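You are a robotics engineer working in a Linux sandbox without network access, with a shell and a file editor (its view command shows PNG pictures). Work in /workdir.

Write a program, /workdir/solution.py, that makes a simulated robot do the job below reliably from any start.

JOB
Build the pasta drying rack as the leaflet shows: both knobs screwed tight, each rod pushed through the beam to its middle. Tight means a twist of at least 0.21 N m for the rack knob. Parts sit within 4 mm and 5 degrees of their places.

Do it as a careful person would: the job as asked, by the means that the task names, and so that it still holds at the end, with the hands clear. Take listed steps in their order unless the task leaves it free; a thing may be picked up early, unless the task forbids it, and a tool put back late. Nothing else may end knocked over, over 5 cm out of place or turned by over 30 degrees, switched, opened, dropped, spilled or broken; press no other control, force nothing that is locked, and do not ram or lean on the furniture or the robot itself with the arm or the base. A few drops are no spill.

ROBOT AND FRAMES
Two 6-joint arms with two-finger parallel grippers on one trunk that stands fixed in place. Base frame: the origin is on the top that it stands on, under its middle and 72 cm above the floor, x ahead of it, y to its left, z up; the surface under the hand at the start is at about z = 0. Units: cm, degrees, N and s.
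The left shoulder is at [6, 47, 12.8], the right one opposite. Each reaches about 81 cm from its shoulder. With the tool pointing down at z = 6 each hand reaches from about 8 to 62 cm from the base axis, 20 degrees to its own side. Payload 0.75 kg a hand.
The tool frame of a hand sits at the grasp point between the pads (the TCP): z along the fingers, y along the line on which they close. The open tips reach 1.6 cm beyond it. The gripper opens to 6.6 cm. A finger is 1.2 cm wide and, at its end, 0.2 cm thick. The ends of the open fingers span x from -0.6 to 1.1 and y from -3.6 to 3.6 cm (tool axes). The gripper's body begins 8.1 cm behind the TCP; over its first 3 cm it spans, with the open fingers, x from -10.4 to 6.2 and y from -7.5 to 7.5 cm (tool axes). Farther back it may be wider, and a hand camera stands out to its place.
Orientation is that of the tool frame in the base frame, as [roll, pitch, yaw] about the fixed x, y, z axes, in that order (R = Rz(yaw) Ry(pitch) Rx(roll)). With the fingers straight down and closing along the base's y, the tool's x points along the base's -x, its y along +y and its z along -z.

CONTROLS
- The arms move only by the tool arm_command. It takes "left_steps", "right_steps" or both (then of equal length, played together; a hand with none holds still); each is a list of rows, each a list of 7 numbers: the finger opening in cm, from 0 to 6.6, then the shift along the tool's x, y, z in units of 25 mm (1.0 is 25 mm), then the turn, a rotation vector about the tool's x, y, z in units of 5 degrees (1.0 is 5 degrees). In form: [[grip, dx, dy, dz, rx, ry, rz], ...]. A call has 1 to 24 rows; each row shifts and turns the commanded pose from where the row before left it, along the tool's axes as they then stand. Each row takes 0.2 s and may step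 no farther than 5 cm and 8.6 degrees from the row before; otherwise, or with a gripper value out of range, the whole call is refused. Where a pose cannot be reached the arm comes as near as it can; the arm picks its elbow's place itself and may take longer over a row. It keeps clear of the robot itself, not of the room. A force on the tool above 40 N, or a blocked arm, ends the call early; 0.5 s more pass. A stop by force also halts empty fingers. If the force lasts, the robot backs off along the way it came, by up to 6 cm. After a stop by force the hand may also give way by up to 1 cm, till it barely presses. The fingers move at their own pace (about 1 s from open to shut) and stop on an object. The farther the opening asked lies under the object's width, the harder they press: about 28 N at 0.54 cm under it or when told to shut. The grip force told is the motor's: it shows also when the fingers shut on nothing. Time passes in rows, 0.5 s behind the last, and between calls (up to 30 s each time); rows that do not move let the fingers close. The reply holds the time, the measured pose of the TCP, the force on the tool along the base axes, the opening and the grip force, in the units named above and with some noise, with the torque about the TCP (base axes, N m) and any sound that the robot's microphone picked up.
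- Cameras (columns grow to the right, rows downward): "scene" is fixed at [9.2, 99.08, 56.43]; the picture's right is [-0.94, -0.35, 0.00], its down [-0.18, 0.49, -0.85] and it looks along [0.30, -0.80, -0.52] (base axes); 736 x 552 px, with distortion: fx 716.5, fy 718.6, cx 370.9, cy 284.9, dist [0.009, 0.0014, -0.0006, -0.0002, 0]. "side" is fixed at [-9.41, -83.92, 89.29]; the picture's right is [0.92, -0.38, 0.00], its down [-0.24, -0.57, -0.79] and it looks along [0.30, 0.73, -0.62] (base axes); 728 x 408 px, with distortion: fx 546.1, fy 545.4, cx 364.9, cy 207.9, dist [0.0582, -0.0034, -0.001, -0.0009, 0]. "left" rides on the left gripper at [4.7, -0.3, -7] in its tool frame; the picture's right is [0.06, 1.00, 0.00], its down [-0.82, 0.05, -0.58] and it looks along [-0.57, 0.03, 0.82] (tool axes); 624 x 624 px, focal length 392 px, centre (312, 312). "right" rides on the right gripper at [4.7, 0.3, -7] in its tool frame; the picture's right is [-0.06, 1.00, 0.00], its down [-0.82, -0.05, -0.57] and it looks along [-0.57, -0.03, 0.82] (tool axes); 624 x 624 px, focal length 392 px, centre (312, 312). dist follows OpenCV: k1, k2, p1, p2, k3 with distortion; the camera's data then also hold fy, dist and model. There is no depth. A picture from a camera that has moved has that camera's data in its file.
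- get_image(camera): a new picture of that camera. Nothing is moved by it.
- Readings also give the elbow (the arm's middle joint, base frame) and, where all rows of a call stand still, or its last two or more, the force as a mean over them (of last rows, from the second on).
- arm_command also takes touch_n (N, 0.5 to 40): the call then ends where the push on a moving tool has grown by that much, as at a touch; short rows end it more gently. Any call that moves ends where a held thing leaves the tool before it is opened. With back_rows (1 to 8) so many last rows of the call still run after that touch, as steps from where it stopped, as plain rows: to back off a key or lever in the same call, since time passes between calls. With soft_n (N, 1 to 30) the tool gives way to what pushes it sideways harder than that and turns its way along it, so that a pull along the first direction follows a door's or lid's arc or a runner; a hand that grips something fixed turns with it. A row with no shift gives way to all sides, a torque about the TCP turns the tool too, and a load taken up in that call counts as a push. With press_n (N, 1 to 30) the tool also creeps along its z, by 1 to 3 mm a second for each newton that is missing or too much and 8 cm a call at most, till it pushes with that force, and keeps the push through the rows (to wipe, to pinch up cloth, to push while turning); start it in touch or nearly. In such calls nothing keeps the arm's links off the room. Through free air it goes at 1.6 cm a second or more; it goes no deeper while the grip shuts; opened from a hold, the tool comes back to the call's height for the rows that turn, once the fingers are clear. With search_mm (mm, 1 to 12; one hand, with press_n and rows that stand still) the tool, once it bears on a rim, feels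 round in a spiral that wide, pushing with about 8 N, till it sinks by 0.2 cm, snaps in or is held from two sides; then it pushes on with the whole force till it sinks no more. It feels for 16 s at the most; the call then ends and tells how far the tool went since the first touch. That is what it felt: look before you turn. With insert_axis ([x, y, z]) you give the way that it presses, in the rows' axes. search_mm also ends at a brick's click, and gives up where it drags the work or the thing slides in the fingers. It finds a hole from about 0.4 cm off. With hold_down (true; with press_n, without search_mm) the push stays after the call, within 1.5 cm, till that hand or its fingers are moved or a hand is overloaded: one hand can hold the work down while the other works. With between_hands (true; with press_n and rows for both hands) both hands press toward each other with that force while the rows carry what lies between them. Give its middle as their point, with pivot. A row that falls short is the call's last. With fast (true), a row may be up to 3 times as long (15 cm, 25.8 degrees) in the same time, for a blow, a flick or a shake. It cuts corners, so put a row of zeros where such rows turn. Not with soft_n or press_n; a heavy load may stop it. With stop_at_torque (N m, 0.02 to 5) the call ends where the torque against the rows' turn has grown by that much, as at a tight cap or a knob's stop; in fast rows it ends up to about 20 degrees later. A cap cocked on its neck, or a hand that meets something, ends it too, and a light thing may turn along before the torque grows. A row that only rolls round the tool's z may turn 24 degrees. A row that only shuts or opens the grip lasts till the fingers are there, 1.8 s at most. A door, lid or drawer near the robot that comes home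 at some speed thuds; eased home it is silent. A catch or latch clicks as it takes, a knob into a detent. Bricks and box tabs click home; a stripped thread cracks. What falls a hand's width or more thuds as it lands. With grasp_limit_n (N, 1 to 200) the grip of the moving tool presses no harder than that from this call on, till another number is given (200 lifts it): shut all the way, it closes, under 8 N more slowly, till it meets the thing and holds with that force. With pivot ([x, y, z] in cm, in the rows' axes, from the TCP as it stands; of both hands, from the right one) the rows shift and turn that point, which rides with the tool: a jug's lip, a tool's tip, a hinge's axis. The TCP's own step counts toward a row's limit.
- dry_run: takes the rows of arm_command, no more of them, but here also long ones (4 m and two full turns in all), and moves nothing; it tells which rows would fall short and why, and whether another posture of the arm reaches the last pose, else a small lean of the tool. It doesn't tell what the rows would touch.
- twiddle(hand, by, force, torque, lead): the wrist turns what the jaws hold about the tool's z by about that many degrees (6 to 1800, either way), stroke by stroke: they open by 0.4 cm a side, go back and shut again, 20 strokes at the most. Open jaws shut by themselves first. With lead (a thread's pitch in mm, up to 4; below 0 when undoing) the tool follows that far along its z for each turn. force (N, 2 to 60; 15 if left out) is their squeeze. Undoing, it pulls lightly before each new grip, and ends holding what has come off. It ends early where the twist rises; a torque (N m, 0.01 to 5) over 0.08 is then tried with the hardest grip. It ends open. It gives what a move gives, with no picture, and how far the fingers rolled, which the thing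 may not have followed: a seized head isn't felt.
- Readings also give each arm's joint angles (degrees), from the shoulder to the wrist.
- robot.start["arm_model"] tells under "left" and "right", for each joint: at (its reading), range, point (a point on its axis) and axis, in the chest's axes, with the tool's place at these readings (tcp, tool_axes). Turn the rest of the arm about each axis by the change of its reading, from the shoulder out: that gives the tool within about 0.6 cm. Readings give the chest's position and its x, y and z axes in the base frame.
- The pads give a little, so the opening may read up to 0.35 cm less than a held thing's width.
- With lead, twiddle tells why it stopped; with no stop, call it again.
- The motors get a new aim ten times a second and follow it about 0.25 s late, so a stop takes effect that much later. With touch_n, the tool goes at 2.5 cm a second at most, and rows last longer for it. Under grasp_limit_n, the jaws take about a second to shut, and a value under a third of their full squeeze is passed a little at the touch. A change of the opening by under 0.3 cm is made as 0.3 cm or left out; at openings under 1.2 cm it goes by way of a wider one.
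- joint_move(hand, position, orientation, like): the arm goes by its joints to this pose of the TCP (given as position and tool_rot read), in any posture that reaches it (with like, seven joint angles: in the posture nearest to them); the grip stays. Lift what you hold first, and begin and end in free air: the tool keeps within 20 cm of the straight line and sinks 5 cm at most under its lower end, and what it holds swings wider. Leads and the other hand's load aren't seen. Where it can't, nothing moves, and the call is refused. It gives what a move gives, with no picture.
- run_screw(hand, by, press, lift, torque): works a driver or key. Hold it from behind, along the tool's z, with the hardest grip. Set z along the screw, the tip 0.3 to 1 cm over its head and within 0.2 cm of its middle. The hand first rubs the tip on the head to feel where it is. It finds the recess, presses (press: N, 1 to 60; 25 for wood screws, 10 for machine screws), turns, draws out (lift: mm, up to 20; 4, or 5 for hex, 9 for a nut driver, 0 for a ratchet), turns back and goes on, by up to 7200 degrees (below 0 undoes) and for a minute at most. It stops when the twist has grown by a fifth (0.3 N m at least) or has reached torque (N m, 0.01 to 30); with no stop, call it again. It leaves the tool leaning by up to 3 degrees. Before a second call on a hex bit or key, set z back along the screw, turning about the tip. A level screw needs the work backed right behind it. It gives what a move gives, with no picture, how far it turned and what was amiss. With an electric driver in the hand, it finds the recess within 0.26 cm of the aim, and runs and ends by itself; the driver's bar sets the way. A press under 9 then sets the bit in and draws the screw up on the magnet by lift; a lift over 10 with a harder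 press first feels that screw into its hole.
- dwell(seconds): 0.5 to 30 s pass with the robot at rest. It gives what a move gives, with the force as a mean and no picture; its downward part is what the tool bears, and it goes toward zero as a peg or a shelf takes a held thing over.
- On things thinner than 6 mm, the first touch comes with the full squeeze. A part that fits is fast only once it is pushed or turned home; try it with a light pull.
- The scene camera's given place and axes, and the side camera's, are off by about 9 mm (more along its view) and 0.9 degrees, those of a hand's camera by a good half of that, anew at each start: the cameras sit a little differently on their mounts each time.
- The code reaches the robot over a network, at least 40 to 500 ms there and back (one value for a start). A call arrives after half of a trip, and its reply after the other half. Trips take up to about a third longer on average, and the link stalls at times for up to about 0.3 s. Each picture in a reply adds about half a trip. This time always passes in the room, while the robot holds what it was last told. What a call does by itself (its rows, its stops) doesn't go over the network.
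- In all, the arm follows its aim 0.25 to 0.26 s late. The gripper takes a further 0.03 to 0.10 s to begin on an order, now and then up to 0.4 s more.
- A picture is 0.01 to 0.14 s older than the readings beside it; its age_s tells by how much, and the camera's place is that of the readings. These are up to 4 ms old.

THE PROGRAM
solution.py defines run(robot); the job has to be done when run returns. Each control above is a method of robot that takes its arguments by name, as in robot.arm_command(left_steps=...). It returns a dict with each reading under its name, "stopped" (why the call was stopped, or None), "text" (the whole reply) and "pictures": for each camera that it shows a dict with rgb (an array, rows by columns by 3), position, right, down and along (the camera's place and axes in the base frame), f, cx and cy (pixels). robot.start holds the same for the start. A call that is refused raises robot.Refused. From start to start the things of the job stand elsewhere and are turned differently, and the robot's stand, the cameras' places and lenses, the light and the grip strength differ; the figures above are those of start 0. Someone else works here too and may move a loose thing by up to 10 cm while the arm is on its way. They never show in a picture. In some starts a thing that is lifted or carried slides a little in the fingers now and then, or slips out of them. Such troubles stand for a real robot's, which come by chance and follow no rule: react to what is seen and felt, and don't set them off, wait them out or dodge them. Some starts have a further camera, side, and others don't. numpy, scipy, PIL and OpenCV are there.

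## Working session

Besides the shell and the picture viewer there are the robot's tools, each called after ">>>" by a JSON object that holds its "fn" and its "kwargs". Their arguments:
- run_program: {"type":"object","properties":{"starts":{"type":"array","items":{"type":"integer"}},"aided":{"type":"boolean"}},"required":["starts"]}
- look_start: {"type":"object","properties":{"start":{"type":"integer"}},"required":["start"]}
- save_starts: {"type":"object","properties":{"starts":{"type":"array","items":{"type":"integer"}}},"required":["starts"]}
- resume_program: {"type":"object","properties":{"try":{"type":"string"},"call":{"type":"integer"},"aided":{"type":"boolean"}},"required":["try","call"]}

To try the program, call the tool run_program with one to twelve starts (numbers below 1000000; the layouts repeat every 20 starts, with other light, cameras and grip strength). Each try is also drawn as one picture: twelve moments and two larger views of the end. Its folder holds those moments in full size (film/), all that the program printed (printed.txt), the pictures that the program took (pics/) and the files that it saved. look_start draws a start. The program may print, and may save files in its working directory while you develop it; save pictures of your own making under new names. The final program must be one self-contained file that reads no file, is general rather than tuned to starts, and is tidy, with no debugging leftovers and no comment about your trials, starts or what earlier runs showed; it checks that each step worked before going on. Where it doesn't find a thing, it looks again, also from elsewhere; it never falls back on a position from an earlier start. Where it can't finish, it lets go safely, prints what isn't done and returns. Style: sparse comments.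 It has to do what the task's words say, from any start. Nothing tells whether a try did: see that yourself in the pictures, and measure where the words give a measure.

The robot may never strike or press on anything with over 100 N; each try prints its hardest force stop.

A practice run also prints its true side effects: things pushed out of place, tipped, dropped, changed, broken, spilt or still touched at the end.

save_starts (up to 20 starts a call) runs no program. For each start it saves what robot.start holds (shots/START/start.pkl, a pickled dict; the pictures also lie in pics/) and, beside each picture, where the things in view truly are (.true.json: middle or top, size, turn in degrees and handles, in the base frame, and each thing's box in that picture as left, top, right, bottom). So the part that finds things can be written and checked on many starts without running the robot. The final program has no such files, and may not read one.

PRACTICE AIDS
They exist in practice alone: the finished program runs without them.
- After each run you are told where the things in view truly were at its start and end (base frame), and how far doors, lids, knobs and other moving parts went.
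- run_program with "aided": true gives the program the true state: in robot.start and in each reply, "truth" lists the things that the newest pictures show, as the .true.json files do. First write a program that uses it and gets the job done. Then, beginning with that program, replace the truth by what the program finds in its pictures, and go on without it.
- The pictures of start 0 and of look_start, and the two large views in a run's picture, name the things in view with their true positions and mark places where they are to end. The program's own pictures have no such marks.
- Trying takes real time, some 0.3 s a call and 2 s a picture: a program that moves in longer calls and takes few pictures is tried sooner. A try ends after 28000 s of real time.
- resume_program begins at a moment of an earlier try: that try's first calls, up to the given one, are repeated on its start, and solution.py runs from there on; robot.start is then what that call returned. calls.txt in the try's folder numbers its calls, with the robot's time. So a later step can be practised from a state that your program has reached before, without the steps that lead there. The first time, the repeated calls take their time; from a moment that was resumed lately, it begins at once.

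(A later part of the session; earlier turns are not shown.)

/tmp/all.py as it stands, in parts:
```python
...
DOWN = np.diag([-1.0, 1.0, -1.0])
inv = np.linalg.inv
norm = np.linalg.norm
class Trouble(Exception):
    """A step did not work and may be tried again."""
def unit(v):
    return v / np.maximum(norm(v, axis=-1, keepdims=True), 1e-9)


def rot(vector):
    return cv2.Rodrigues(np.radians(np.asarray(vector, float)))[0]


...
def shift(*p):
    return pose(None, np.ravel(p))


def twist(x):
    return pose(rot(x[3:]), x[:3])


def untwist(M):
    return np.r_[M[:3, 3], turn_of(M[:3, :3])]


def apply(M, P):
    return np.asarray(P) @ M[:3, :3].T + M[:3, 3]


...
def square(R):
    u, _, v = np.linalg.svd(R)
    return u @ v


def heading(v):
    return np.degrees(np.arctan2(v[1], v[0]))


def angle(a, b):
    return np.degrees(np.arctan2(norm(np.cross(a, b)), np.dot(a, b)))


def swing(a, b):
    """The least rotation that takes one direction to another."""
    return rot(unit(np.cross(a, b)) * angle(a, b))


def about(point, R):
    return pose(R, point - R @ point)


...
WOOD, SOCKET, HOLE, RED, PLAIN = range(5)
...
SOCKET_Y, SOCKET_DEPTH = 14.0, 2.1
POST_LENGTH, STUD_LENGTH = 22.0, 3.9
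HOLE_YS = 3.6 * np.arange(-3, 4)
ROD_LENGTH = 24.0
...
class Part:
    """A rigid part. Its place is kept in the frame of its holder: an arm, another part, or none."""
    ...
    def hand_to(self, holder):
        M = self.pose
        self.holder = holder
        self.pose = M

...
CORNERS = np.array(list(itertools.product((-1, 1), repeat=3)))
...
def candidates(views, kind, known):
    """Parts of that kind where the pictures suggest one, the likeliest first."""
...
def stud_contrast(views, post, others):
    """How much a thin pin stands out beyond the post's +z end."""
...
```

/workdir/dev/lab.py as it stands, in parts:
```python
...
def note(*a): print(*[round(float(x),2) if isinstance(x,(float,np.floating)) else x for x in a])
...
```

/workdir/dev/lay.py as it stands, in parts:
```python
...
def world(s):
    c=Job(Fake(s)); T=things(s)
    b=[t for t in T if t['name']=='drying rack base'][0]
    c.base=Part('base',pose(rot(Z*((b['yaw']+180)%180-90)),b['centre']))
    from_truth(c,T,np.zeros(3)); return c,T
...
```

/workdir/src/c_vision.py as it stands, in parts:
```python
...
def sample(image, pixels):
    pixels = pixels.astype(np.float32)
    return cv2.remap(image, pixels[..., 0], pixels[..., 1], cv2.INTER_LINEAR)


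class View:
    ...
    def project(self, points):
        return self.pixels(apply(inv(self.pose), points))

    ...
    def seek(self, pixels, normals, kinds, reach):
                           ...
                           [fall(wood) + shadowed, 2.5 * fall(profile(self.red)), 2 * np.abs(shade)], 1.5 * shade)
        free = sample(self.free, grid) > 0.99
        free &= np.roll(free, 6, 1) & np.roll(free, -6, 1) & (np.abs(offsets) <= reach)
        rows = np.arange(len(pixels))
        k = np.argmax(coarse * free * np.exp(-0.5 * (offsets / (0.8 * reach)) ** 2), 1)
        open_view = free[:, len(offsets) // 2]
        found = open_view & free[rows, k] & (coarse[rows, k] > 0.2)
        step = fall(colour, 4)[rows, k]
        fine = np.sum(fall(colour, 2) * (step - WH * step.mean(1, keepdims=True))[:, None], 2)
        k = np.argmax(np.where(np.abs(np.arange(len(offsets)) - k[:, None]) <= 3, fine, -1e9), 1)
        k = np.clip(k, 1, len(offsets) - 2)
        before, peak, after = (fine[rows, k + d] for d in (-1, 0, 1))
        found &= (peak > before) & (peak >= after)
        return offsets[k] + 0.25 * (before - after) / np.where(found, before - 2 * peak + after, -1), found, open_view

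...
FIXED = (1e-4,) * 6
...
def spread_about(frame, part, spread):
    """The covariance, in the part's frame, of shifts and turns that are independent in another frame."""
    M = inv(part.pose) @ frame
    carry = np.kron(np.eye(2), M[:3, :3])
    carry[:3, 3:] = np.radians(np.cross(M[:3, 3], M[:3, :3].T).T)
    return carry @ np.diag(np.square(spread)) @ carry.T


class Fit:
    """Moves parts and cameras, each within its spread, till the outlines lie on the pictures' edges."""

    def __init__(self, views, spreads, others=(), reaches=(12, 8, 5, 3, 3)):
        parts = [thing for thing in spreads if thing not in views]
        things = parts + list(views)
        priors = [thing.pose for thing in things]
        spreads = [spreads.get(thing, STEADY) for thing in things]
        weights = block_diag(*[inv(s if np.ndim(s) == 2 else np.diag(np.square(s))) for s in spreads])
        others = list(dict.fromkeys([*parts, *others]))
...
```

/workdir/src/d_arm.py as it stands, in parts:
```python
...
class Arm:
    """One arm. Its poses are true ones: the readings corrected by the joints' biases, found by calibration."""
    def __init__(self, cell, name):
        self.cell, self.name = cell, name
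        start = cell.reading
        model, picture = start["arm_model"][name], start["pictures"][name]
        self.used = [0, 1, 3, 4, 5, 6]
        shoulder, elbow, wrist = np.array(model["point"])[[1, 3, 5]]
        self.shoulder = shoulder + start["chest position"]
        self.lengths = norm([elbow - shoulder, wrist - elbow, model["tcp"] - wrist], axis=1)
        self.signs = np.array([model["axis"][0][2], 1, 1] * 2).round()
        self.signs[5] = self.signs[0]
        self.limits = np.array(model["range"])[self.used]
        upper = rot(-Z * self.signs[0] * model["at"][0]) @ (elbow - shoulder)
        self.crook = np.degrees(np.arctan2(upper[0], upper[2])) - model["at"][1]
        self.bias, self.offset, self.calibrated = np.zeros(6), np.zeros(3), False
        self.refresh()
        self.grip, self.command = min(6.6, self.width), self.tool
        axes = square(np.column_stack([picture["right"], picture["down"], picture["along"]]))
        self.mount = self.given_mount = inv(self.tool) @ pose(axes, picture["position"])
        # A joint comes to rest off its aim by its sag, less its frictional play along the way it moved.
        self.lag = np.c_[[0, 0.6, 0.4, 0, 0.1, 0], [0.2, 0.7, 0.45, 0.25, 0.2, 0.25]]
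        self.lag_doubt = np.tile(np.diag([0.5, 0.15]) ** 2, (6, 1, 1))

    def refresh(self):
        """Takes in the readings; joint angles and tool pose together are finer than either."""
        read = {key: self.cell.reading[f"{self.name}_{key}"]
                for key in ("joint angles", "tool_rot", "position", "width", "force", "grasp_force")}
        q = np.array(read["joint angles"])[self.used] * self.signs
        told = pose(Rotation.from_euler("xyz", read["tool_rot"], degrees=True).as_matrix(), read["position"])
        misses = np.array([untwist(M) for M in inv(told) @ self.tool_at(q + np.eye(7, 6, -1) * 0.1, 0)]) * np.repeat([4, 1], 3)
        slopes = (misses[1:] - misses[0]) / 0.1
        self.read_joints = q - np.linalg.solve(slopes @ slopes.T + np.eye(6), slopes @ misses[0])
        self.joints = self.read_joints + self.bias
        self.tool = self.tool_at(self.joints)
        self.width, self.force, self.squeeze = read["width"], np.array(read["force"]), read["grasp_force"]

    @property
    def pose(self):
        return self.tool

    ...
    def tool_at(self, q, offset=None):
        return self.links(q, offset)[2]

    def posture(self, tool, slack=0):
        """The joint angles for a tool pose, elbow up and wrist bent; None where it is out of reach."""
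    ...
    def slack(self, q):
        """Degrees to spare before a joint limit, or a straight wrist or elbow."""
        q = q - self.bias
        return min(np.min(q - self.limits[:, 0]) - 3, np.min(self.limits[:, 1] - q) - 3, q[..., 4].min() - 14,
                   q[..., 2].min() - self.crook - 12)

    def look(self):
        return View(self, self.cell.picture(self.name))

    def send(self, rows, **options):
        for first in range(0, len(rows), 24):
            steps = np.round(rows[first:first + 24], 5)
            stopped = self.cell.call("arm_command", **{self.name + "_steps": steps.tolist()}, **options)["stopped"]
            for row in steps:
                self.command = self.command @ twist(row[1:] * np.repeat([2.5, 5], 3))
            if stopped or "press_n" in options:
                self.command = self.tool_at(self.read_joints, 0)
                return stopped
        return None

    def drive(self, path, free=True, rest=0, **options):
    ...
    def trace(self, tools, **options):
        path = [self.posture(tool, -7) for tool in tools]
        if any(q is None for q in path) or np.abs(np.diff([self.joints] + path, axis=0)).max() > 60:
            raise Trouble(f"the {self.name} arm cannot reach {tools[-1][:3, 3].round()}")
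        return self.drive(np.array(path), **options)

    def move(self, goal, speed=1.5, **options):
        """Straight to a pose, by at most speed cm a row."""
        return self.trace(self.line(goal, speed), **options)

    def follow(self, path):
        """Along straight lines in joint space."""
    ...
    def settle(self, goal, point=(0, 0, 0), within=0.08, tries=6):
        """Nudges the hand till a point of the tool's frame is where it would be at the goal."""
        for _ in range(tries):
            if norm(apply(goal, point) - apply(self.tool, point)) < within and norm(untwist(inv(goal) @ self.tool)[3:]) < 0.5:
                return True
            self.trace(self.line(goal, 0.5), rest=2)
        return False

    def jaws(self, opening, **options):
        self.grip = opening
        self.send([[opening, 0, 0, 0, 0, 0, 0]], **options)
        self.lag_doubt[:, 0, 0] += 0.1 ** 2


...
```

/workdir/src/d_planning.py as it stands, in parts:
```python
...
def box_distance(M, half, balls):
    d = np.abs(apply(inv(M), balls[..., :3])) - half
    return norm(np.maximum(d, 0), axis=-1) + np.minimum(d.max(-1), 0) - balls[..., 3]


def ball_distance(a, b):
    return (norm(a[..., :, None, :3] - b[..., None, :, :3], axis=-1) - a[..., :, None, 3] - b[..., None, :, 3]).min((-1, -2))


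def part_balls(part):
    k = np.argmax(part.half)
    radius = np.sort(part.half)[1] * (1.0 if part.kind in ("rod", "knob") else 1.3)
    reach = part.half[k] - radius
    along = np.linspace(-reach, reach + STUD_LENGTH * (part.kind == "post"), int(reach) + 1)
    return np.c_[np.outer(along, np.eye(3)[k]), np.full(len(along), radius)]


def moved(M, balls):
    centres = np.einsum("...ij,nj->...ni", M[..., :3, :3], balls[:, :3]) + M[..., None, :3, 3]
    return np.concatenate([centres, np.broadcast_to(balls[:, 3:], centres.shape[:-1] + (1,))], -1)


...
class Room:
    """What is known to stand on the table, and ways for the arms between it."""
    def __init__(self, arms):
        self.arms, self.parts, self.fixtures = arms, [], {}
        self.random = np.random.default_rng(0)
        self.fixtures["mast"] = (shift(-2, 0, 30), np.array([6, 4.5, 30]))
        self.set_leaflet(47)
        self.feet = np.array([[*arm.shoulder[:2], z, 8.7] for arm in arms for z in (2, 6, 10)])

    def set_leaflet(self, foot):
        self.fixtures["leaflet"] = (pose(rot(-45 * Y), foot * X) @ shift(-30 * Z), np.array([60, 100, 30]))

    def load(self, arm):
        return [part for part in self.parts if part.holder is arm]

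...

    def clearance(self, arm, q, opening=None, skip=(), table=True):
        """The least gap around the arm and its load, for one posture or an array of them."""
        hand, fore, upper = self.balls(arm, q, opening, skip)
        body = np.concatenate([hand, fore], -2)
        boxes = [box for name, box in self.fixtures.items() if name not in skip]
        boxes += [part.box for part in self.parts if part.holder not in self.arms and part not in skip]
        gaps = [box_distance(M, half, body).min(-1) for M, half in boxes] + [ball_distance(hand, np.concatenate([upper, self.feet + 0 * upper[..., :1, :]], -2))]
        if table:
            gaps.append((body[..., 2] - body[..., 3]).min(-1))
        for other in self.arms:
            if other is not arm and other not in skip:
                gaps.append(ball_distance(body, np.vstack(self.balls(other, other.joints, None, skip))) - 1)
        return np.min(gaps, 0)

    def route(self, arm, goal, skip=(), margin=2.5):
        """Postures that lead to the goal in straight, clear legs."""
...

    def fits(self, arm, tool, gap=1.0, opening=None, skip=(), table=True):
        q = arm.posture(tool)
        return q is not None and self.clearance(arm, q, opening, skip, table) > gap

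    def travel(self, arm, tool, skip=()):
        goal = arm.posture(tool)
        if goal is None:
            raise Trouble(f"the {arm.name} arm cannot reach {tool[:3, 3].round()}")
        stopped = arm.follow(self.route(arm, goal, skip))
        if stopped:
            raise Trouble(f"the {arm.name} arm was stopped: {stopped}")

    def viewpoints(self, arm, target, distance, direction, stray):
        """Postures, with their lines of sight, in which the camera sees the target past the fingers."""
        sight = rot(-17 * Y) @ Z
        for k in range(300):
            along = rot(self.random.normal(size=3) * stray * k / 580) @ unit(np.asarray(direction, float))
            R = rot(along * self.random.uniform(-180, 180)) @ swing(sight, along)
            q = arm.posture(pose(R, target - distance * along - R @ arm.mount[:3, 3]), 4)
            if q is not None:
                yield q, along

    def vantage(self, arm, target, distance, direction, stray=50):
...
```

```bash
cd /workdir; sed -i '/^WH=0.7$/d; s/step - WH \* step/step - 0.9 * step/' src/c_vision.py
python - <<'E'
s=open('src/d_arm.py').read()
s=s.replace("self.bias, self.offset, self.calibrated = np.zeros(6), np.zeros(3), False","self.bias, self.offset, self.calibrated, self.wood_hue = np.zeros(6), np.zeros(3), False, 0.6")
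s=s.replace('''for key in ("joint angles", "tool_rot", "position", "width", "force", "grasp_force")}''','''for key in ("joint angles", "tool_rot", "position", "width", "wrist_torque")}''')
s=s.replace('''        self.width, self.force, self.squeeze = read["width"], np.array(read["force"]), read["grasp_force"]
''','''        self.width, self.torque = read["width"], self.tool[:3, 2] @ read["wrist_torque"]
''')
s=s.replace('''            if stopped or "press_n" in options:
                self.command = self.tool_at(self.read_joints, 0)
                return stopped
        return None
''','''            if stopped:
                self.command = self.tool_at(self.read_joints, 0)
            self.cell.check_hold(self)
            if stopped:
                return stopped
        return None
''')
s=s.replace('''    def jaws(self, opening, **options):
        self.grip = opening
        self.send([[opening, 0, 0, 0, 0, 0, 0]], **options)
        self.lag_doubt[:, 0, 0] += 0.1 ** 2
''','''    def roll(self, degrees, step, **options):
        count = int(np.ceil(abs(degrees) / step))
        return self.send([[self.grip, 0, 0, 0, 0, 0, degrees / count / 5]] * count, **options)

    def jaws(self, opening):
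        if opening != self.grip:
            self.grip = opening
            self.send([[opening, 0, 0, 0, 0, 0, 0]])
            self.lag_doubt[:, 0, 0] += 0.1 ** 2
''')
open('src/d_arm.py','w').write(s)

s=open('src/d_planning.py').read()
s=s.replace('''        self.set_leaflet(47)
''','''        self.set_bounds(47, -18)
''')
s=s.replace('''    def set_leaflet(self, foot):
        self.fixtures["leaflet"] = (pose(rot(-45 * Y), foot * X) @ shift(-30 * Z), np.array([60, 100, 30]))
''','''    def set_bounds(self, back, right):
        """The leaflet leans behind the parts, and other things stand to their right."""
        self.fixtures["leaflet"] = (pose(rot(-45 * Y), back * X) @ shift(-30 * Z), np.array([60, 100, 30]))
        self.fixtures["others"] = (shift(45, right - 40, 0), np.array([27, 40, 11]))
''')
s=s.replace("def clearance(self, arm, q, opening=None, skip=(), table=True):","def clearance(self, arm, q, opening=None, skip=()):")
s=s.replace('''        gaps = [box_distance(M, half, body).min(-1) for M, half in boxes] + [ball_distance(hand, np.concatenate([upper, self.feet + 0 * upper[..., :1, :]], -2))]
        if table:
            gaps.append((body[..., 2] - body[..., 3]).min(-1))
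''','''        gaps = [box_distance(M, half, body).min(-1) for M, half in boxes]
        gaps += [ball_distance(hand, upper), ball_distance(hand, self.feet), (body[..., 2] - body[..., 3]).min(-1)]
''')
old=s[s.index("    def fits(self"):s.index("    def viewpoints(")]
new='''    def fits(self, arm, tools, gap, opening=None, skip=()):
        """Whether the arm can go through these poses, which lie close together."""
        path = []
        for tool in tools:
            path.append(arm.posture(tool))
            if path[-1] is None or np.abs(path[-1] - path[-2:][0]).max() > 35:
                return False
        return self.clearance(arm, np.array(path), opening, skip).min() > gap

    def travel(self, arm, tool, skip=()):
        goal = arm.posture(tool, -3)
        if goal is None:
            raise Trouble(f"the {arm.name} arm cannot reach {tool[:3, 3].round()}")
        stopped = arm.follow(self.route(arm, goal, skip))
        if stopped or norm((arm.tool - tool)[:3, 3]) > 2.5:
            raise Trouble(f"the {arm.name} arm did not get to {tool[:3, 3].round()}")

'''
s=s.replace(old,new)
open('src/d_planning.py','w').write(s)
E
cat > src/e_cell.py <<'E'


# The cell: both arms, the room, and what every step needs

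WIDE = (20, 12, 8, 5, 3, 3)
HOMES = {"left": pose(DOWN, (24, 56, 30)), "right": pose(DOWN, (26, -26, 24))}
COUNTS = {"knob": 2, "beam": 1, "post": 2, "rod": 7}
OPENINGS = {"post": 4.2, "beam": 5.0, "knob": 5.0, "rod": 2.8}
WIDTHS = {"post": 2.13, "beam": 2.75, "knob": 2.87, "rod": 0.9}
SURVEY = [[(40, 50), (20, 50), (20, 22), (42, 20)], [(36, -4), (28, -22)]]


def on_table(part, spread=(1, 1, 0.05, 0.1, 0.1, 5)):
    return spread_about(shift(part.pose[:3, 3]), part, spread)


def in_fingers(part):
    return spread_about(part.holder.tool @ shift(Z), part, (0.4, 0.15, 0.4, 0.3, 4, 0.6))


def lengthwise(axis, origin):
    """A frame with its x along the axis and its y level."""
    level = rot(heading(axis) * Z)
    return pose(swing(level[:, 0], axis) @ level, origin)


def grasps(arm, part):
    """Tool poses for taking a part, the best first."""
    M = part.pose
    if part.kind == "post":
        for lean, yaw in itertools.product((36, 28, 18), (0, 4, -4, 8, -8)):
            frame = lengthwise(M[:3, 2], apply(M, -4 * Z) + Z)
            yield frame @ pose(rot(yaw * Z) @ rot(lean * Y) @ rot(180 * Z) @ DOWN)
    elif part.kind == "beam":
        for lean in (20, 12, 4):
            yield lengthwise(-M[:3, 1], M[:3, 3] + 0.7 * Z) @ pose(rot(-lean * Y) @ DOWN)
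    elif part.kind == "knob":
        outward = heading(M[:3, 3] - arm.shoulder)
        for yaw in sorted(range(-180, 180, 20), key=abs):
            yield pose(rot((outward + yaw) * Z) @ DOWN, M[:3, 3] + 1.1 * Z)
    else:
        along, lean, side = (-3.5, 25, -1) if arm.name == "left" else (6.5, 0, 1)
        away = M[:3, 0] * np.sign(M[0, 0])
        for axis, roll, depth in itertools.product((away, -away), (0, 10, -10, 20, -20, 30, -30, -40), (0.6, 0.9, 1.15)):
            R = rot(side * roll * X) @ rot(-lean * Y) @ DOWN
            yield lengthwise(axis, M[:3, 3]) @ pose(R, along * X) @ shift(-depth * Z)


class Cell:
    def __init__(self, robot):
        self.robot, self.reading = robot, robot.start
        self.arms = self.left, self.right = Arm(self, "left"), Arm(self, "right")
        self.room, self.base = Room(self.arms), None

    def call(self, name, **arguments):
        self.reading = getattr(self.robot, name)(**arguments)
        for arm in self.arms:
            arm.refresh()
        return self.reading

    def picture(self, camera):
        return self.robot.get_image(camera=camera)["pictures"][camera]

    def check_hold(self, arm):
        for part in self.room.load(arm):
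            if arm.width < WIDTHS.get(part.kind, 2) - 0.5:
                part.hand_to(None)
                raise Trouble(f"the {part.kind} slipped out of the {arm.name} hand")

    def loose(self, kind):
        return [part for part in self.room.parts if part.kind == kind and not part.holder]

    def park(self, arm):
        if norm((arm.tool - HOMES[arm.name])[:3, 3]) > 3:
            self.room.travel(arm, HOMES[arm.name])

    def look_from(self, arm, tool):
        self.room.travel(arm, tool)
        self.call("dwell", seconds=0.5)
        return arm.look()

    def look_at(self, arm, target, distance, direction, stray=50):
        return self.look_from(arm, self.room.vantage(arm, target, distance, direction, stray))

    def fit(self, views, spreads, **options):
        for view in views:
            view.pose = view.tool @ view.arm.mount
        return Fit(views, spreads, self.room.parts, **options)

    def sight_base(self, view):
        """Where the camera stood relative to the base, with the weights of that measurement."""
        start = view.pose
        bases = [self.base] * bool(self.base) + list(itertools.islice(candidates([view], "base", []), 1))
        for k, base in itertools.product(range(10), bases):
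            view.pose = start @ twist(self.room.random.normal(size=6) * [0.3, 0.3, 1.5, 0.5, 0.5, 0.5] * (k > 1))
            fit = Fit([view], {base: FIXED, view: (2, 2, 1.5, 4, 4, 4)}, reaches=((10, 6, 3, 3), WIDE)[k % 2])
            if fit.share(base) > 0.87 and fit.doubt(view)[3:].max() < 1.6 and np.sum(fit.matched[base][:, 13] == SOCKET) > 8:
                self.base = self.base or base
                top = view.project(apply(base.pose, CORNERS * [4, 12, 0] * np.linspace(0, 1, 9)[:, None, None] + 1.3 * Z))
                hues = sample(view.hue, top)[(sample(view.free, top) > 0.99) & (sample(view.colour, top)[..., 0] < 235)]
                if len(hues) > 10:
                    view.arm.wood_hue = np.median(hues)
                covariance = 2 * fit.covariance[view] + np.diag(np.square([0.01] * 3 + [0.02] * 3))
                return view, inv(base.pose) @ view.pose, np.linalg.cholesky(inv(covariance)).T
        note("  no sight", view.arm.name)
        return None

    def calibrate(self):
        """Both arms look at the base from postures far apart."""
        room, sightings, self.base = self.room, [], None
        room.fixtures["clutter"] = (shift(30, 0, 0), np.array([40, 90, 7]))
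        self.park(self.right)
        for arm in self.arms:
            seen, direction = [], -Z + 0.5 * Y * (arm is self.right)
            for k in range(20):
                if not seen:
                    target = self.base.pose[:3, 3] if self.base else np.array([33, (22, 8, 36)[k % 3], 0])
                    tool = room.vantage(arm, target, 40 - k % 8, rot(8 * (k % 4) * (-1) ** k * Y) @ direction)
                else:
                    target = apply(self.base.pose, (-4 if arm is self.right else (-4, 4)[k % 2]) * Y)
                    postures = np.array([q for q, along in room.viewpoints(arm, target, (33, 26, 29)[k % 3], direction, 55)
                                         if angle(along, -Z) < 52 and room.clearance(arm, q) > 4]).reshape(-1, 6)
                    if not len(postures):
                        continue
                    novelty = norm((postures[:, None] - seen) * [1.5, 1.5, 1.5, 1, 1, 0.4], axis=-1).min(1)
                    tool = arm.tool_at(postures[np.argsort(novelty)[len(novelty) * 9 // 10]])
                sighting = self.sight_base(self.look_from(arm, tool))
                if sighting:
                    sightings.append(sighting)
                    seen.append(arm.joints)
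                    misses = calibrate(self.arms, sightings, self.base)
                    arm.calibrated = len(seen) > 2
                if len(seen) == (8 if arm is self.left else 6):
                    break
            else:
                raise Trouble(f"the {arm.name} camera does not make out the base")
            note(arm.name, misses.round(1), arm.bias, arm.wood_hue)
            self.park(arm)
            if np.sum(misses > 8) > 1:
                raise Trouble("the pictures of the base do not agree")
        room.parts = [self.base]

    def find(self, views, kind):
        """Adds the missing parts of a kind that the pictures show best."""
        missing, found = COUNTS[kind] - sum(part.kind == kind for part in self.room.parts), []
        for part in candidates(views, kind, self.room.parts) if missing else ():
            share = self.fit(views, {part: on_table(part)}, reaches=(8, 5, 3, 3)).share(part)
            if share > 0.68 and all(norm((part.pose - other.pose)[:3, 3]) > 0.9 for _, other in found):
                found.append((share, part))
            if sum(share > 0.85 for share, _ in found) == missing:
                break
        for share, part in sorted(found, key=lambda entry: -entry[0])[:missing]:
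            if kind == "post":
                ends = [part, Part(kind, part.pose @ pose(rot(180 * X)))]
                part = max(ends, key=lambda post: stud_contrast(views, post, self.room.parts))
            self.room.parts.append(part)
            note("  found", kind, share, part.pose[:3, 3])
        return len(found) >= missing

    def survey(self):
        """Finds all loose parts anew."""
        room, views = self.room, []
        room.fixtures["clutter"] = (shift(30, 0, 0), np.array([40, 90, 7]))
        for stray in (0, 6, 10):
            for arm, targets in zip(self.arms, SURVEY):
                arm.jaws(6.6)
                for target in targets + stray * room.random.uniform(-1, 1, (len(targets), 2)):
                    views.append(self.look_at(arm, np.r_[target, 0], 42 - stray, -Z, 25 + 3 * stray))
                self.park(arm)
            room.parts = [part for part in room.parts if part is self.base or part.holder]
            if self.find_base(views) and all([self.find(views, kind) for kind in COUNTS]):
                break
        del room.fixtures["clutter"]

    def find_base(self, views):
        for guess in itertools.chain([self.base], candidates(views, "base", [])):
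            self.base.pose = guess.pose
            if self.fit(views, {self.base: on_table(self.base)}).share(self.base) > 0.7:
                return True
        raise Trouble("the base is not to be seen")

    def locate(self, view, part, spread):
        before = part.pose
        for reaches in ((8, 5, 3, 3), WIDE):
            fit = self.fit([view], {part: on_table(part, spread)}, reaches=reaches)
            note("  locate", part.kind, fit.share(part), len(fit.matched[part]), (part.pose - before)[:3, 3])
            if fit.share(part) > 0.7:
                return
            part.pose = before
        raise Trouble(f"the {part.kind} is not where it was")

    def grasp_for(self, arm, part):
        for grasp in grasps(arm, part):
            way = [grasp @ shift(-back * Z) for back in (5, 3, 1.5, 0)]
            if self.room.fits(arm, way + [shift(6 * Z) @ grasp], 0.1, OPENINGS[part.kind], [part]):
                return grasp
        return None

    def pick(self, arm, part):
        """Takes a part from where it lies, or from the other hand."""
        giver, opening = part.holder, OPENINGS[part.kind]
        arm.jaws(6.6)
        spread = (0.6, 0.6, 0.6, 2, 2, 2) if giver else (1, 1, 0.05, 0.1, 0.1, 5)
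        self.locate(self.look_at(arm, part.pose[:3, 3], 26, -Z), part, spread)
        grasp = self.grasp_for(arm, part)
        if grasp is None:
            raise Trouble(f"there is no room to take the {part.kind}")
        before = part.pose
        view = self.look_from(arm, grasp @ shift(-5 * Z), opening)
        self.locate(view, part, np.minimum(spread, (0.2, 0.2, 0.2, 0.5, 0.5, 0.5)))
        grasp = part.pose @ inv(before) @ grasp
        blocked = arm.move(grasp @ shift(-0.6 * Z), 0.8) or arm.move(grasp, 0.3, rest=1)
        note("  grasp off", untwist(inv(grasp) @ arm.tool))
        if not blocked and norm((arm.tool - grasp)[:3, 3]) < 0.45:
            arm.jaws(0)
        if abs(arm.width - WIDTHS[part.kind]) > 0.3:
            arm.jaws(opening)
            arm.move(grasp @ shift(-5 * Z), free=False)
            raise Trouble(f"missed the {part.kind}")
        if giver:
            self.let_go(part, None)
        else:
            part.origin = part.pose
        part.hand_to(arm)
        if part.kind in ("rod", "knob"):
            self.roll_to_hand(part)
        if giver:
            self.park(giver)
        else:
            arm.move(shift(6 * Z) @ arm.tool)

    def roll_to_hand(self, part):
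        """Sets a round part's frame by the hand: x, or z for a knob, stays its axis."""
        k = 0 if part.kind == "rod" else 2
        axis = part.place[:3, k] * -np.sign(part.place[k, k])
        part.place = pose(swing(DOWN[:, k], axis) @ DOWN, part.place[:3, 3])

    def in_hand(self, part, view):
        """Measures how a held part sits between the pads."""
        M = part.place
        across = M[:3, np.argmax(np.abs(M[1, :3]))]
        M = about(Z, swing(across, Y * np.sign(across[1]))) @ M
        M = shift(-M[1, 3] * Y) @ M
        for pitch in (0, 5, -5, 10, -10, 16, -16, 23, -23):
            part.place = about(Z, rot(pitch * Y)) @ M
            fit = self.fit([view], {part: in_fingers(part)}, reaches=WIDE)
            note("  in hand", part.kind, pitch, fit.share(part), len(fit.matched[part]), untwist(inv(M) @ part.place))
            if fit.share(part) > 0.75:
                return
        part.place = M
        raise Trouble(f"cannot see how the {part.kind} sits in the hand")

    def let_go(self, part, holder):
        arm = part.holder
        part.hand_to(holder)
        arm.jaws(OPENINGS.get(part.kind, OPENINGS["post"]))
        arm.move(arm.tool @ shift(-5 * Z), 1.0)

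    def put_back(self, part):
        arm, tool = part.holder, part.origin @ inv(part.place)
        self.room.travel(arm, shift(5 * Z) @ tool)
        arm.move(shift(0.1 * Z) @ tool, 0.5, free=False)
        self.let_go(part, None)
E
python - <<'E'
s=open('/workdir/src/e_cell.py').read()
s=s.replace('''    def look_from(self, arm, tool):
        self.room.travel(arm, tool)
''','''    def look_from(self, arm, tool, opening=None):
        arm.jaws(arm.grip if opening is None else opening)
        self.room.travel(arm, tool)
''')
s=s.replace('''        if giver:
            self.let_go(part, None)
        else:
            part.origin = part.pose
        part.hand_to(arm)
        if part.kind in ("rod", "knob"):
            self.roll_to_hand(part)
        if giver:
            self.park(giver)
        else:
            arm.move(shift(6 * Z) @ arm.tool)
''','''        if giver:
            self.let_go(part, arm)
        part.hand_to(arm)
        if part.kind in ("rod", "knob"):
            self.roll_to_hand(part)
        if giver:
            self.park(giver)
        else:
            part.origin = part.pose
            arm.move(shift(6 * Z) @ arm.tool)
''')
open('/workdir/src/e_cell.py','w').write(s)
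E
cat > src/f_job.py <<'E'


# The job. Heights are above the middle of the base.

POST_HEIGHT = 1.3 - SOCKET_DEPTH + POST_LENGTH / 2
BEAM_HEIGHT = POST_HEIGHT + POST_LENGTH / 2 + 1.4
KNOB_SEAT = 2.6
SCREWING_REACH = 45.5


class Job(Cell):
    def __init__(self, robot):
        super().__init__(robot)
        self.posts, self.beam, self.knobs, self.rods = {}, None, {}, {}

    def fetch(self, kind):
        """The left hand takes a loose part; a rod beyond its reach comes by way of the right hand."""
        for arm in self.arms[:1 + (kind == "rod")]:
            for part in sorted(self.loose(kind), key=lambda part: -part.pose[1, 3]):
                if self.grasp_for(arm, part) is not None:
                    self.pick(arm, part)
                    if arm is self.right:
                        self.offer(part)
                        self.pick(self.left, part)
                    return part
        raise Trouble(f"there is no {kind} that can be taken")

    def offer(self, rod):
        """The right hand holds a rod where the left can take it."""
        room, right = self.room, self.right
        joints, tool = right.joints, right.tool
        for k in range(400):
            middle = np.array([26, 0, 14]) + room.random.normal(size=3) * [4, 5, 3] * k / 100
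            offered = pose(rot(room.random.normal() * k / 8 * Z) @ rot(room.random.uniform(55, 75) * X), middle) @ inv(rod.place)
            if room.fits(right, [offered, offered @ shift(-5 * Z)], 3):
                right.joints, right.tool = right.posture(offered), offered
                grasp = self.grasp_for(self.left, rod)
                roomy = grasp is not None and room.fits(self.left, [grasp], 2, skip=[rod])
                right.joints, right.tool = joints, tool
                if roomy:
                    room.travel(right, offered)
                    return self.in_hand(rod, right.look())
        raise Trouble("there is no room to hand a rod over")

    def sight_rack(self, views):
        """Measures the base and then the beam, which sways with the posts."""
        base, beam = self.base, self.beam
        base.pose = before = pose(rot(heading(base.pose[:3, 0]) * Z), (*base.pose[:2, 3], 1.3))
        if beam:
            beam.place = shift(BEAM_HEIGHT * Z)
        fit = self.fit(views, {base: (0.5, 0.5, 0.1, 0.1, 0.1, 2)})
        note("  rack", fit.share(base), len(fit.matched[base]), untwist(inv(before) @ base.pose))
        if beam:
            fit = self.fit(views, {beam: (0.3, 0.2, 0.08, 0.15, 0.5, 0.6)})
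            note("  beam", fit.share(beam), len(fit.matched[beam]), untwist(shift(-BEAM_HEIGHT * Z) @ beam.place))
        if fit.share(beam or base) < 0.65:
            base.pose = before
            raise Trouble("the rack is not where it was")

    def set_post(self, side):
        arm, room, base = self.left, self.room, self.base
        post = self.fetch("post")

        def socket(turn):
            return base.pose @ pose(rot(turn * Z), (0, side * SOCKET_Y, 1.3))

        def holding(turn, *foot):
            return socket(turn) @ shift(foot) @ shift(POST_LENGTH / 2 * Z) @ inv(post.place)

        looks = ((-6, -5, 4), (-6, 5, 4), (2.2, 0, 2.5))
        turns = [turn for turn in (-90, 0, 90, 180)
                 if room.fits(arm, [holding(turn, *foot) for foot in looks + ((0, 0, -1.4),)], 0.5, skip=[post])]
        if not turns:
            raise Trouble("there is no way to the socket")
        turn = turns[0]
        room.travel(arm, holding(turn, *looks[0]))
        for _ in range(4):
            views = []
            for foot in looks:
                arm.move(holding(turn, *foot), rest=2)
                views.append(arm.look())
                self.in_hand(post, views[-1])
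            self.sight_rack(views)
            hover = holding(turn, -0.05, 0, 0.5)
            arm.move(hover, 0.5)
            arm.settle(hover, apply(post.place, -POST_LENGTH / 2 * Z), 0.1, 3)
            for z in (0.2, -0.2, -0.5, -0.8, -1.2):
                arm.move(holding(turn, -0.05, 0, z), 0.1, free=z > 0)
                foot = apply(inv(socket(turn)) @ post.pose, -POST_LENGTH / 2 * Z)
                if foot[2] > z + 0.55:
                    break
            note("  foot", foot)
            if foot[2] < -0.6:
                break
            arm.move(shift(2.5 * Z) @ arm.tool, 0.3, free=False)
        else:
            raise Trouble("the post does not go in")
        post.hand_to(base)
        post.place = shift(0, side * SOCKET_Y, POST_HEIGHT)
        self.posts[side] = post
        arm.jaws(3.0)
        arm.jaws(5.0)
        arm.move(arm.tool @ shift(-5 * Z))

    def draw_near(self):
        """Slides the base till the left hand can reach down on both studs."""
        arm, room, base, post = self.left, self.room, self.base, self.posts[1]

        def distance(M):
            return norm((apply(M, -SOCKET_Y * Y) - arm.shoulder)[:2])

        def clear(way):
            balls = [moved(part.pose, part_balls(part)) for part in room.parts if part is not base and not part.holder]
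            return min(box_distance(base.pose @ shift(s * way), base.half, np.vstack(balls)).min() for s in (0.3, 0.6, 1))

        def grip(turn, M):
            return M @ pose(rot(turn * Z) @ rot(-58 * Y) @ rot(180 * Z) @ DOWN, (0, SOCKET_Y, 6.2))

        if distance(base.pose) < SCREWING_REACH + 1.5:
            return
        ways = [next(way for way in np.outer(np.arange(1, 60, 0.5), rot(bend * Z) @ Y)
                     if distance(base.pose @ shift(way)) < SCREWING_REACH) for bend in (0, 6, -6, 12, -12, 18, 26)]
        way = max(ways, key=lambda way: min(clear(way), 1.0))
        for turn in (-90, 0, 90):
            tools = [grip(turn, base.pose @ shift(s * way)) for s in np.linspace(0, 1, 5)]
            if room.fits(arm, [tools[0] @ shift(-5 * Z)] + tools + [tools[-1] @ shift(-5 * Z)], 0.3, 5.0, [post]):
                break
        else:
            raise Trouble("the base cannot be drawn nearer")
        note("  slide", way, clear(way), turn)
        self.sight_rack([self.look_from(arm, tools[0] @ shift(-5 * Z), 5.0)])
        arm.move(grip(turn, base.pose), 0.8, rest=1)
        arm.jaws(0)
        base.hand_to(arm)
        arm.move(grip(turn, base.pose @ shift(way + 0.7 * unit(way))), 0.4, free=False)
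        self.let_go(base, None)
        self.sight_rack([self.look_at(arm, base.pose[:3, 3], 38, -Z)])

    def set_beam(self):
        arm, room, base = self.left, self.room, self.base
        arm.jaws(6.6)
        views = [self.look_at(arm, apply(base.pose, (0, side * 9, 12)), 30, base.pose[:3, :3] @ (0.8, -side * 0.2, -1), 30)
                 for side in (1, -1)]
        self.sight_rack(views)
        for post in self.posts.values():
            before = post.pose
            fit = self.fit(views, {post: spread_about(post.pose @ shift(-10 * Z), post, (0.05, 0.05, 0.3, 0.7, 0.7, 2))})
            note("  post", fit.share(post), untwist(inv(before) @ post.pose), fit.doubt(post))
        beam = self.fetch("beam")

        def seat():
            a, b = (apply(self.posts[side].pose, (POST_LENGTH / 2 + STUD_LENGTH) * Z) for side in (-1, 1))
            return pose(rot((heading(b - a) - 90) * Z), (*(a + b)[:2] / 2, base.pose[2, 3] + BEAM_HEIGHT))

        def holding(lift):
            return seat() @ shift(lift * Z) @ inv(beam.place)

        def watch():
            views = [self.right.look(), arm.look()]
            before = beam.place
            fit = self.fit(views, {beam: in_fingers(beam), base: FIXED, views[0]: (0.5,) * 3 + (1,) * 3}, reaches=WIDE)
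            note("  watch", fit.share(beam), fit.share(self.posts[-1]), untwist(inv(before) @ beam.place), fit.doubt(beam))
            return untwist(inv(seat()) @ beam.pose)

        room.travel(arm, holding(STUD_LENGTH + 2))
        self.right.jaws(6.6)
        room.travel(self.right, room.vantage(self.right, apply(seat(), -8 * Y), 26, seat()[:3, :3] @ (1, 0.4, -0.2), 35))
        self.call("dwell", seconds=0.5)
        for _ in range(4):
            watch()
            arm.move(holding(STUD_LENGTH + 0.7), 0.4, rest=2)
            watch()
            arm.settle(holding(STUD_LENGTH + 0.4), within=0.06)
            arm.move(holding(STUD_LENGTH - 1.3), 0.15, free=False)
            off = watch()
            note("  beam off", off)
            if off[2] < STUD_LENGTH - 0.7 and abs(off[3]) < 1.5:
                break
            arm.move(holding(STUD_LENGTH + 1.5), 0.3, free=False)
        else:
            raise Trouble("the beam does not go over the studs")
        arm.move(holding(0.2), 0.15, free=False)
        self.let_go(beam, base)
        self.beam = beam
        for side, post in self.posts.items():
            post.place = shift(0, side * SOCKET_Y, POST_HEIGHT)
        self.sight_rack([self.right.look(), arm.look()])
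        self.park(self.right)

    def screw_knob(self, side):
        arm, beam = self.left, self.beam
        knob = self.fetch("knob")

        def over(height, roll, held):
            """The tool points down with its last joint at roll; the held point is above the knob's seat."""
            point = apply(beam.pose, (0, side * SOCKET_Y, KNOB_SEAT + height))
            q = arm.posture(pose(DOWN, point + Z), -360)
            if q is None:
                raise Trouble("the stud is out of reach")
            R = arm.tool_at([*q[:5], roll])[:3, :3]
            return pose(R, point - R @ held)

        def regrip(height, roll):
            arm.jaws(4.0)
            arm.roll(roll - arm.joints[5], 20)
            arm.move(over(height, roll, Z), 0.3, rest=1)
            arm.jaws(0)
            if abs(arm.width - WIDTHS["knob"]) > 0.3:
                raise Trouble("the knob is not on its stud")

        views = [self.look_from(arm, over(3.5, roll, Z)) for roll in (-50, -140)]
        self.in_hand(knob, views[-1])
        self.sight_rack(views)
        held = knob.place[:3, 3]
        arm.move(over(1.6, -140, held), 0.4)
        arm.settle(over(1.5, -140, held), held)
        arm.move(over(0.4, -140, held), 0.1, free=False)
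        note("  knob at", apply(inv(beam.pose), knob.pose[:3, 3]))
        arm.trace([over(0.45, roll, held) for roll in range(-132, 141, 8)], free=False)
        knob.hand_to(beam)
        knob.place = shift(0, side * SOCKET_Y, KNOB_SEAT)
        idle = []
        for stroke in range(12):
            regrip(max(0.6 - 0.08 * stroke, 0), -140)
            if not arm.roll(280, 12, stop_at_torque=0.08):
                idle.append(arm.torque)
                continue
            regrip(0, -100)
            twists = [0]
            while len(twists) < 25 and twists[-1] < 0.37:
                arm.roll(3, 3)
                twists.append(abs(arm.torque - np.median(idle or [0])))
            note("  stroke", stroke, np.array(idle), np.array(twists))
            if max(twists) > 0.3:
                break
        else:
            raise Trouble("the knob does not get tight")
        self.knobs[side] = knob
        arm.jaws(4.5)
        arm.move(shift(5 * Z) @ arm.tool)

    def push_rod(self, y):
        arm, room, beam = self.left, self.room, self.beam
        rod = self.fetch("rod")
        depth = ROD_LENGTH / 2 + 1.4

        def holding(roll, *tip):
            return beam.pose @ pose(rot(roll * X), (-1.4, y, 0)) @ shift(tip) @ shift(-ROD_LENGTH / 2 * X) @ inv(rod.place)

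        for roll in (0, 15, 30, 45, -15):
            tools = [holding(roll, x, 0, 0) for x in np.linspace(-4, depth, 16)]
            postures = [arm.posture(tool, 2) for tool in tools]
            if (room.fits(arm, tools + [tools[-1] @ shift(-5 * Z)], 0.2, OPENINGS["rod"], [rod])
                    and all(q is not None for q in postures) and np.abs(np.diff(postures, axis=0)).max() < 4.5):
                break
        else:
            raise Trouble("there is no way to the hole")
        note("  roll", roll)
        room.travel(arm, holding(roll, -4, 0, -1))
        for _ in range(4):
            for tip in ((-2.5, 0, -1), (-0.8, 0, -0.8)):
                arm.move(holding(roll, *tip), 0.5, rest=2)
                view = arm.look()
                self.in_hand(rod, view)
                self.sight_rack([view])
            hover = holding(roll, -0.5, 0, 0)
            arm.move(hover, 0.3)
            arm.settle(hover, apply(rod.place, ROD_LENGTH / 2 * X), 0.06)
            arm.move(holding(roll, 2.2, 0, 0), 0.15, free=False, rest=1)
            if not self.rack_gives_way(arm.look()):
                break
            arm.move(holding(roll, -2.5, 0, 0), 0.15, free=False)
        else:
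            raise Trouble("the rod does not go into its hole")
        for x in np.linspace(4, depth, 5):
            arm.move(holding(roll, x, 0, 0), 0.3, free=False)
        arm.settle(holding(roll, depth, 0, 0), within=0.1, tries=2)
        self.let_go(rod, beam)
        rod.place = shift(y * Y)
        self.rods[y] = rod

    def rack_gives_way(self, view):
        """Whether the beam has been pushed back, as by a rod that missed its hole."""
        beam, place, options = self.beam, self.beam.place, []
        for push in (0, 0.7, 1.4, 2.1):
            beam.place = about(np.array([5.5, 0, -1.3]), rot(np.degrees(push / BEAM_HEIGHT) * Y)) @ place
            fit = self.fit([view], {beam: (0.4, 0.2, 0.1, 0.2, 0.5, 1)}, reaches=(8, 5, 3, 3))
            options.append((len(fit.matched[beam]), (beam.place - place)[0, 3]))
        beam.place = place
        note("  gives", np.array(options).ravel())
        return max(options)[1] > 1.3

    def rod_offsets(self):
        """How far each rod stands beyond its middle."""
        arm, beam = self.left, self.beam
        arm.jaws(6.6)
        views = [self.look_at(arm, apply(beam.pose, y * Y), 24, (0.1, -0.4, -1), 30) for y in (6, -6)]
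        self.sight_rack(views)
        offsets = {}
        for y, rod in self.rods.items():
            rod.place = shift(y * Y)
            fit = self.fit(views, {rod: (1, 0.05, 0.05, 0.1, 1, 1)}, reaches=WIDE)
            offsets[y] = rod.place[0, 3]
            note("  rod", y, fit.share(rod), untwist(rod.place), fit.doubt(rod)[0])
        return offsets

    def steps(self):
        yield "calibration", self.calibrate
        yield "finding the parts", self.prepare
        for side, name in ((-1, "right"), (1, "left")):
            yield f"the {name} post", lambda: self.set_post(side)
        yield "bringing the base within reach", self.draw_near
        yield "the beam", self.set_beam
        for side, name in ((-1, "right"), (1, "left")):
            yield f"the {name} knob", lambda: self.screw_knob(side)
        for number, y in enumerate(HOLE_YS[::-1], 1):
            yield f"rod {number}", lambda: self.push_rod(y)
        yield "centring the rods", self.rod_offsets

    def prepare(self):
        self.survey()
        rods, beams = self.loose("rod"), self.loose("beam")
        if len(self.room.parts) <= sum(COUNTS.values()):
            raise Trouble("not all parts are to be seen")
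        ends = np.vstack([apply(rod.pose, [ROD_LENGTH / 2 * X, -ROD_LENGTH / 2 * X]) for rod in rods])
        self.room.set_bounds(max(beams[0].pose[0, 3] + 5, 47), np.mean(sorted(ends[:, 1])[:2]) - 4.5)
        middle = np.mean([rod.pose[:3, 3] for rod in rods], 0)
        self.room.fixtures["rest"] = (pose(rods[0].pose[:3, :3], (*middle[:2], 0)), np.array([8.7, 13.5, 0.4]))
E
cat > dev/mock.py <<'E'
import sys,time; sys.path.insert(0,'/workdir/dev')
import lab
from lay import *
lab.note=lambda *a:None
class F:
    matched=type('D',(dict,),{'__missing__':lambda s,k:[0]})()
    def share(s,p): return 1
    def doubt(s,p): return np.zeros(6)
def setq(a,q): a.joints=np.array(q); a.tool=a.tool_at(q)
def drive(a,path,**k):
    c=a.cell; c.minslack=min(c.minslack,a.slack(path)); setq(a,path[-1])
def jaws(a,o):
    a.grip=o; a.width=o
    if o==0:
        near=min((p for p in a.cell.room.parts if p.kind!='base'),key=lambda p:box_distance(p.pose,p.half,np.r_[apply(a.tool,Z),0])); a.width=WIDTHS[near.kind]
def roll(a,d,s,**k):
    setq(a,a.joints+[0,0,0,0,0,d]); a.torque=.5; return 'x' if k else None
Arm.drive=drive; Arm.jaws=jaws; Arm.look=lambda a:None; Arm.roll=roll
Cell.call=lambda *a,**k:None; Cell.fit=lambda *a,**k:F(); Job.rack_gives_way=lambda *a:False
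def survey(c): pass
Cell.survey=survey
offer=Job.offer
def of(c,r): c.log.append('H'); offer(c,r); c.log.append(str(r.pose[:3,3].round().astype(int)))
Job.offer=of
def n(*a):
    if a[0].strip() in('roll','slide'): C.log.append(a[0].strip()[0]+' '.join(str(np.round(x,1)) for x in a[1:]))
lab.note=n
for s in (map(int,sys.argv[1:]) if sys.argv[1:] else range(20)):
    c,T=world(s); C=c; c.posts={}; c.knobs={}; c.rods={}; c.beam=None; c.log=[]; c.minslack=99; t0=time.time()
    for a in c.arms: setq(a,a.posture(HOMES[a.name]))
    if len([p for p in c.room.parts if p.kind=='rod'])<7: print(s,'few parts',len(c.room.parts))
    for name,step in list(itertools.islice(c.steps(),0)) or c.steps():
        if name=='calibration': continue
        try: step()
        except Trouble as e: c.log.append(f'FAIL {name}: {e}'); break
    print(s,'%.0fs'%(time.time()-t0),'slack %.0f'%c.minslack,*c.log)
E
python dev/mock.py
```

```text
0 0s slack 10 FAIL the left post: there is no post that can be taken
1 3s slack 2 r0 FAIL rod 2: there is no way to the hole
2 0s slack 1 FAIL the right post: there is no way to the socket
3 0s slack 13 FAIL the left post: there is no post that can be taken
4 0s slack 11 FAIL the left post: there is no post that can be taken
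5 7s slack 1 s[0. 6. 0.] 4.2 -90 r15 r15 r0 r0 H [26  0 14] r0 H [26  0 14] r0 H [26  0 14] r0
6 6s slack 0 s[0. 3. 0.] 3.5 -90 r15 r15 r0 H [26  0 14] r0 H [26  0 14] r0 H [26  0 14] r0 H [26  0 14] r0
7 5s slack 1 s[ 0. 11.  0.] 2.0 -90 r15 r0 r0 r0 H [26  0 14] r0 H [26  0 14] r0 H [26  0 14] r0
8 0s slack 0 FAIL the left post: there is no post that can be taken
9 7s slack 1 s[0. 9. 0.] 3.2 -90 r15 r0 H [26  0 14] r0 H [26  0 14] r0 H [26  0 14] r0 H [26  0 14] r0 H [26  0 14] r0
10 7s slack 0 s[0.  9.5 0. ] 2.1 -90 r15 r0 r0 H [26  0 14] r0 H [26  0 14] r0 H [26  0 14] r0 H [26  0 14] r0
11 8s slack 2 s[ 0. 12.  0.] 4.3 -90 r15 r0 r0 H [26  0 14] r0 H [26  0 14] r0 H [26  0 14] r0 H [26  0 14] r0
12 8s slack 0 s[0. 3. 0.] 2.3 -90 r15 r0 r0 r0 H [26  0 14] r0 H [26  0 14] r0 H [26  0 14] r0
13 7s slack 0 s[ 0.  11.5  0. ] 2.6 -90 r30 r15 H [26  0 14] r0 H [26  0 14] r0 H [26  0 14] r0 H [26  0 14] r0 H [26  0 14] r0
14 0s slack 1 FAIL the left post: there is no post that can be taken
15 7s slack 1 s[0. 6. 0.] 6.6 -90 r15 r0 r0 H [26  0 14] r0 H [26  0 14] r0 H [26  0 14] r0 H [26  0 14] r0
16 4s slack -0 s[ 0.  13.5  0. ] 2.2 -90 r15 r15 r0 H [26  0 14] r0 H [26  0 14] r0 H [26  0 14] r0 H [26  0 14] r0
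17 6s slack 0 s[0.  9.5 0. ] 3.5 -90 r15 r15 r0 H [26  0 14] r0 H [26  0 14] r0 H [26  0 14] r0 H [26  0 14] r0
18 5s slack 1 r30 r15 r15 r0 r0 r0 r0
19 7s slack 2 s[ 0.  12.5  0. ] 4.5 -90 r15 r0 H [26  0 14] r0 H [26  0 14] r0 H [26  0 14] r0 H [26  0 14] r0 H [26  0 14] r0
```

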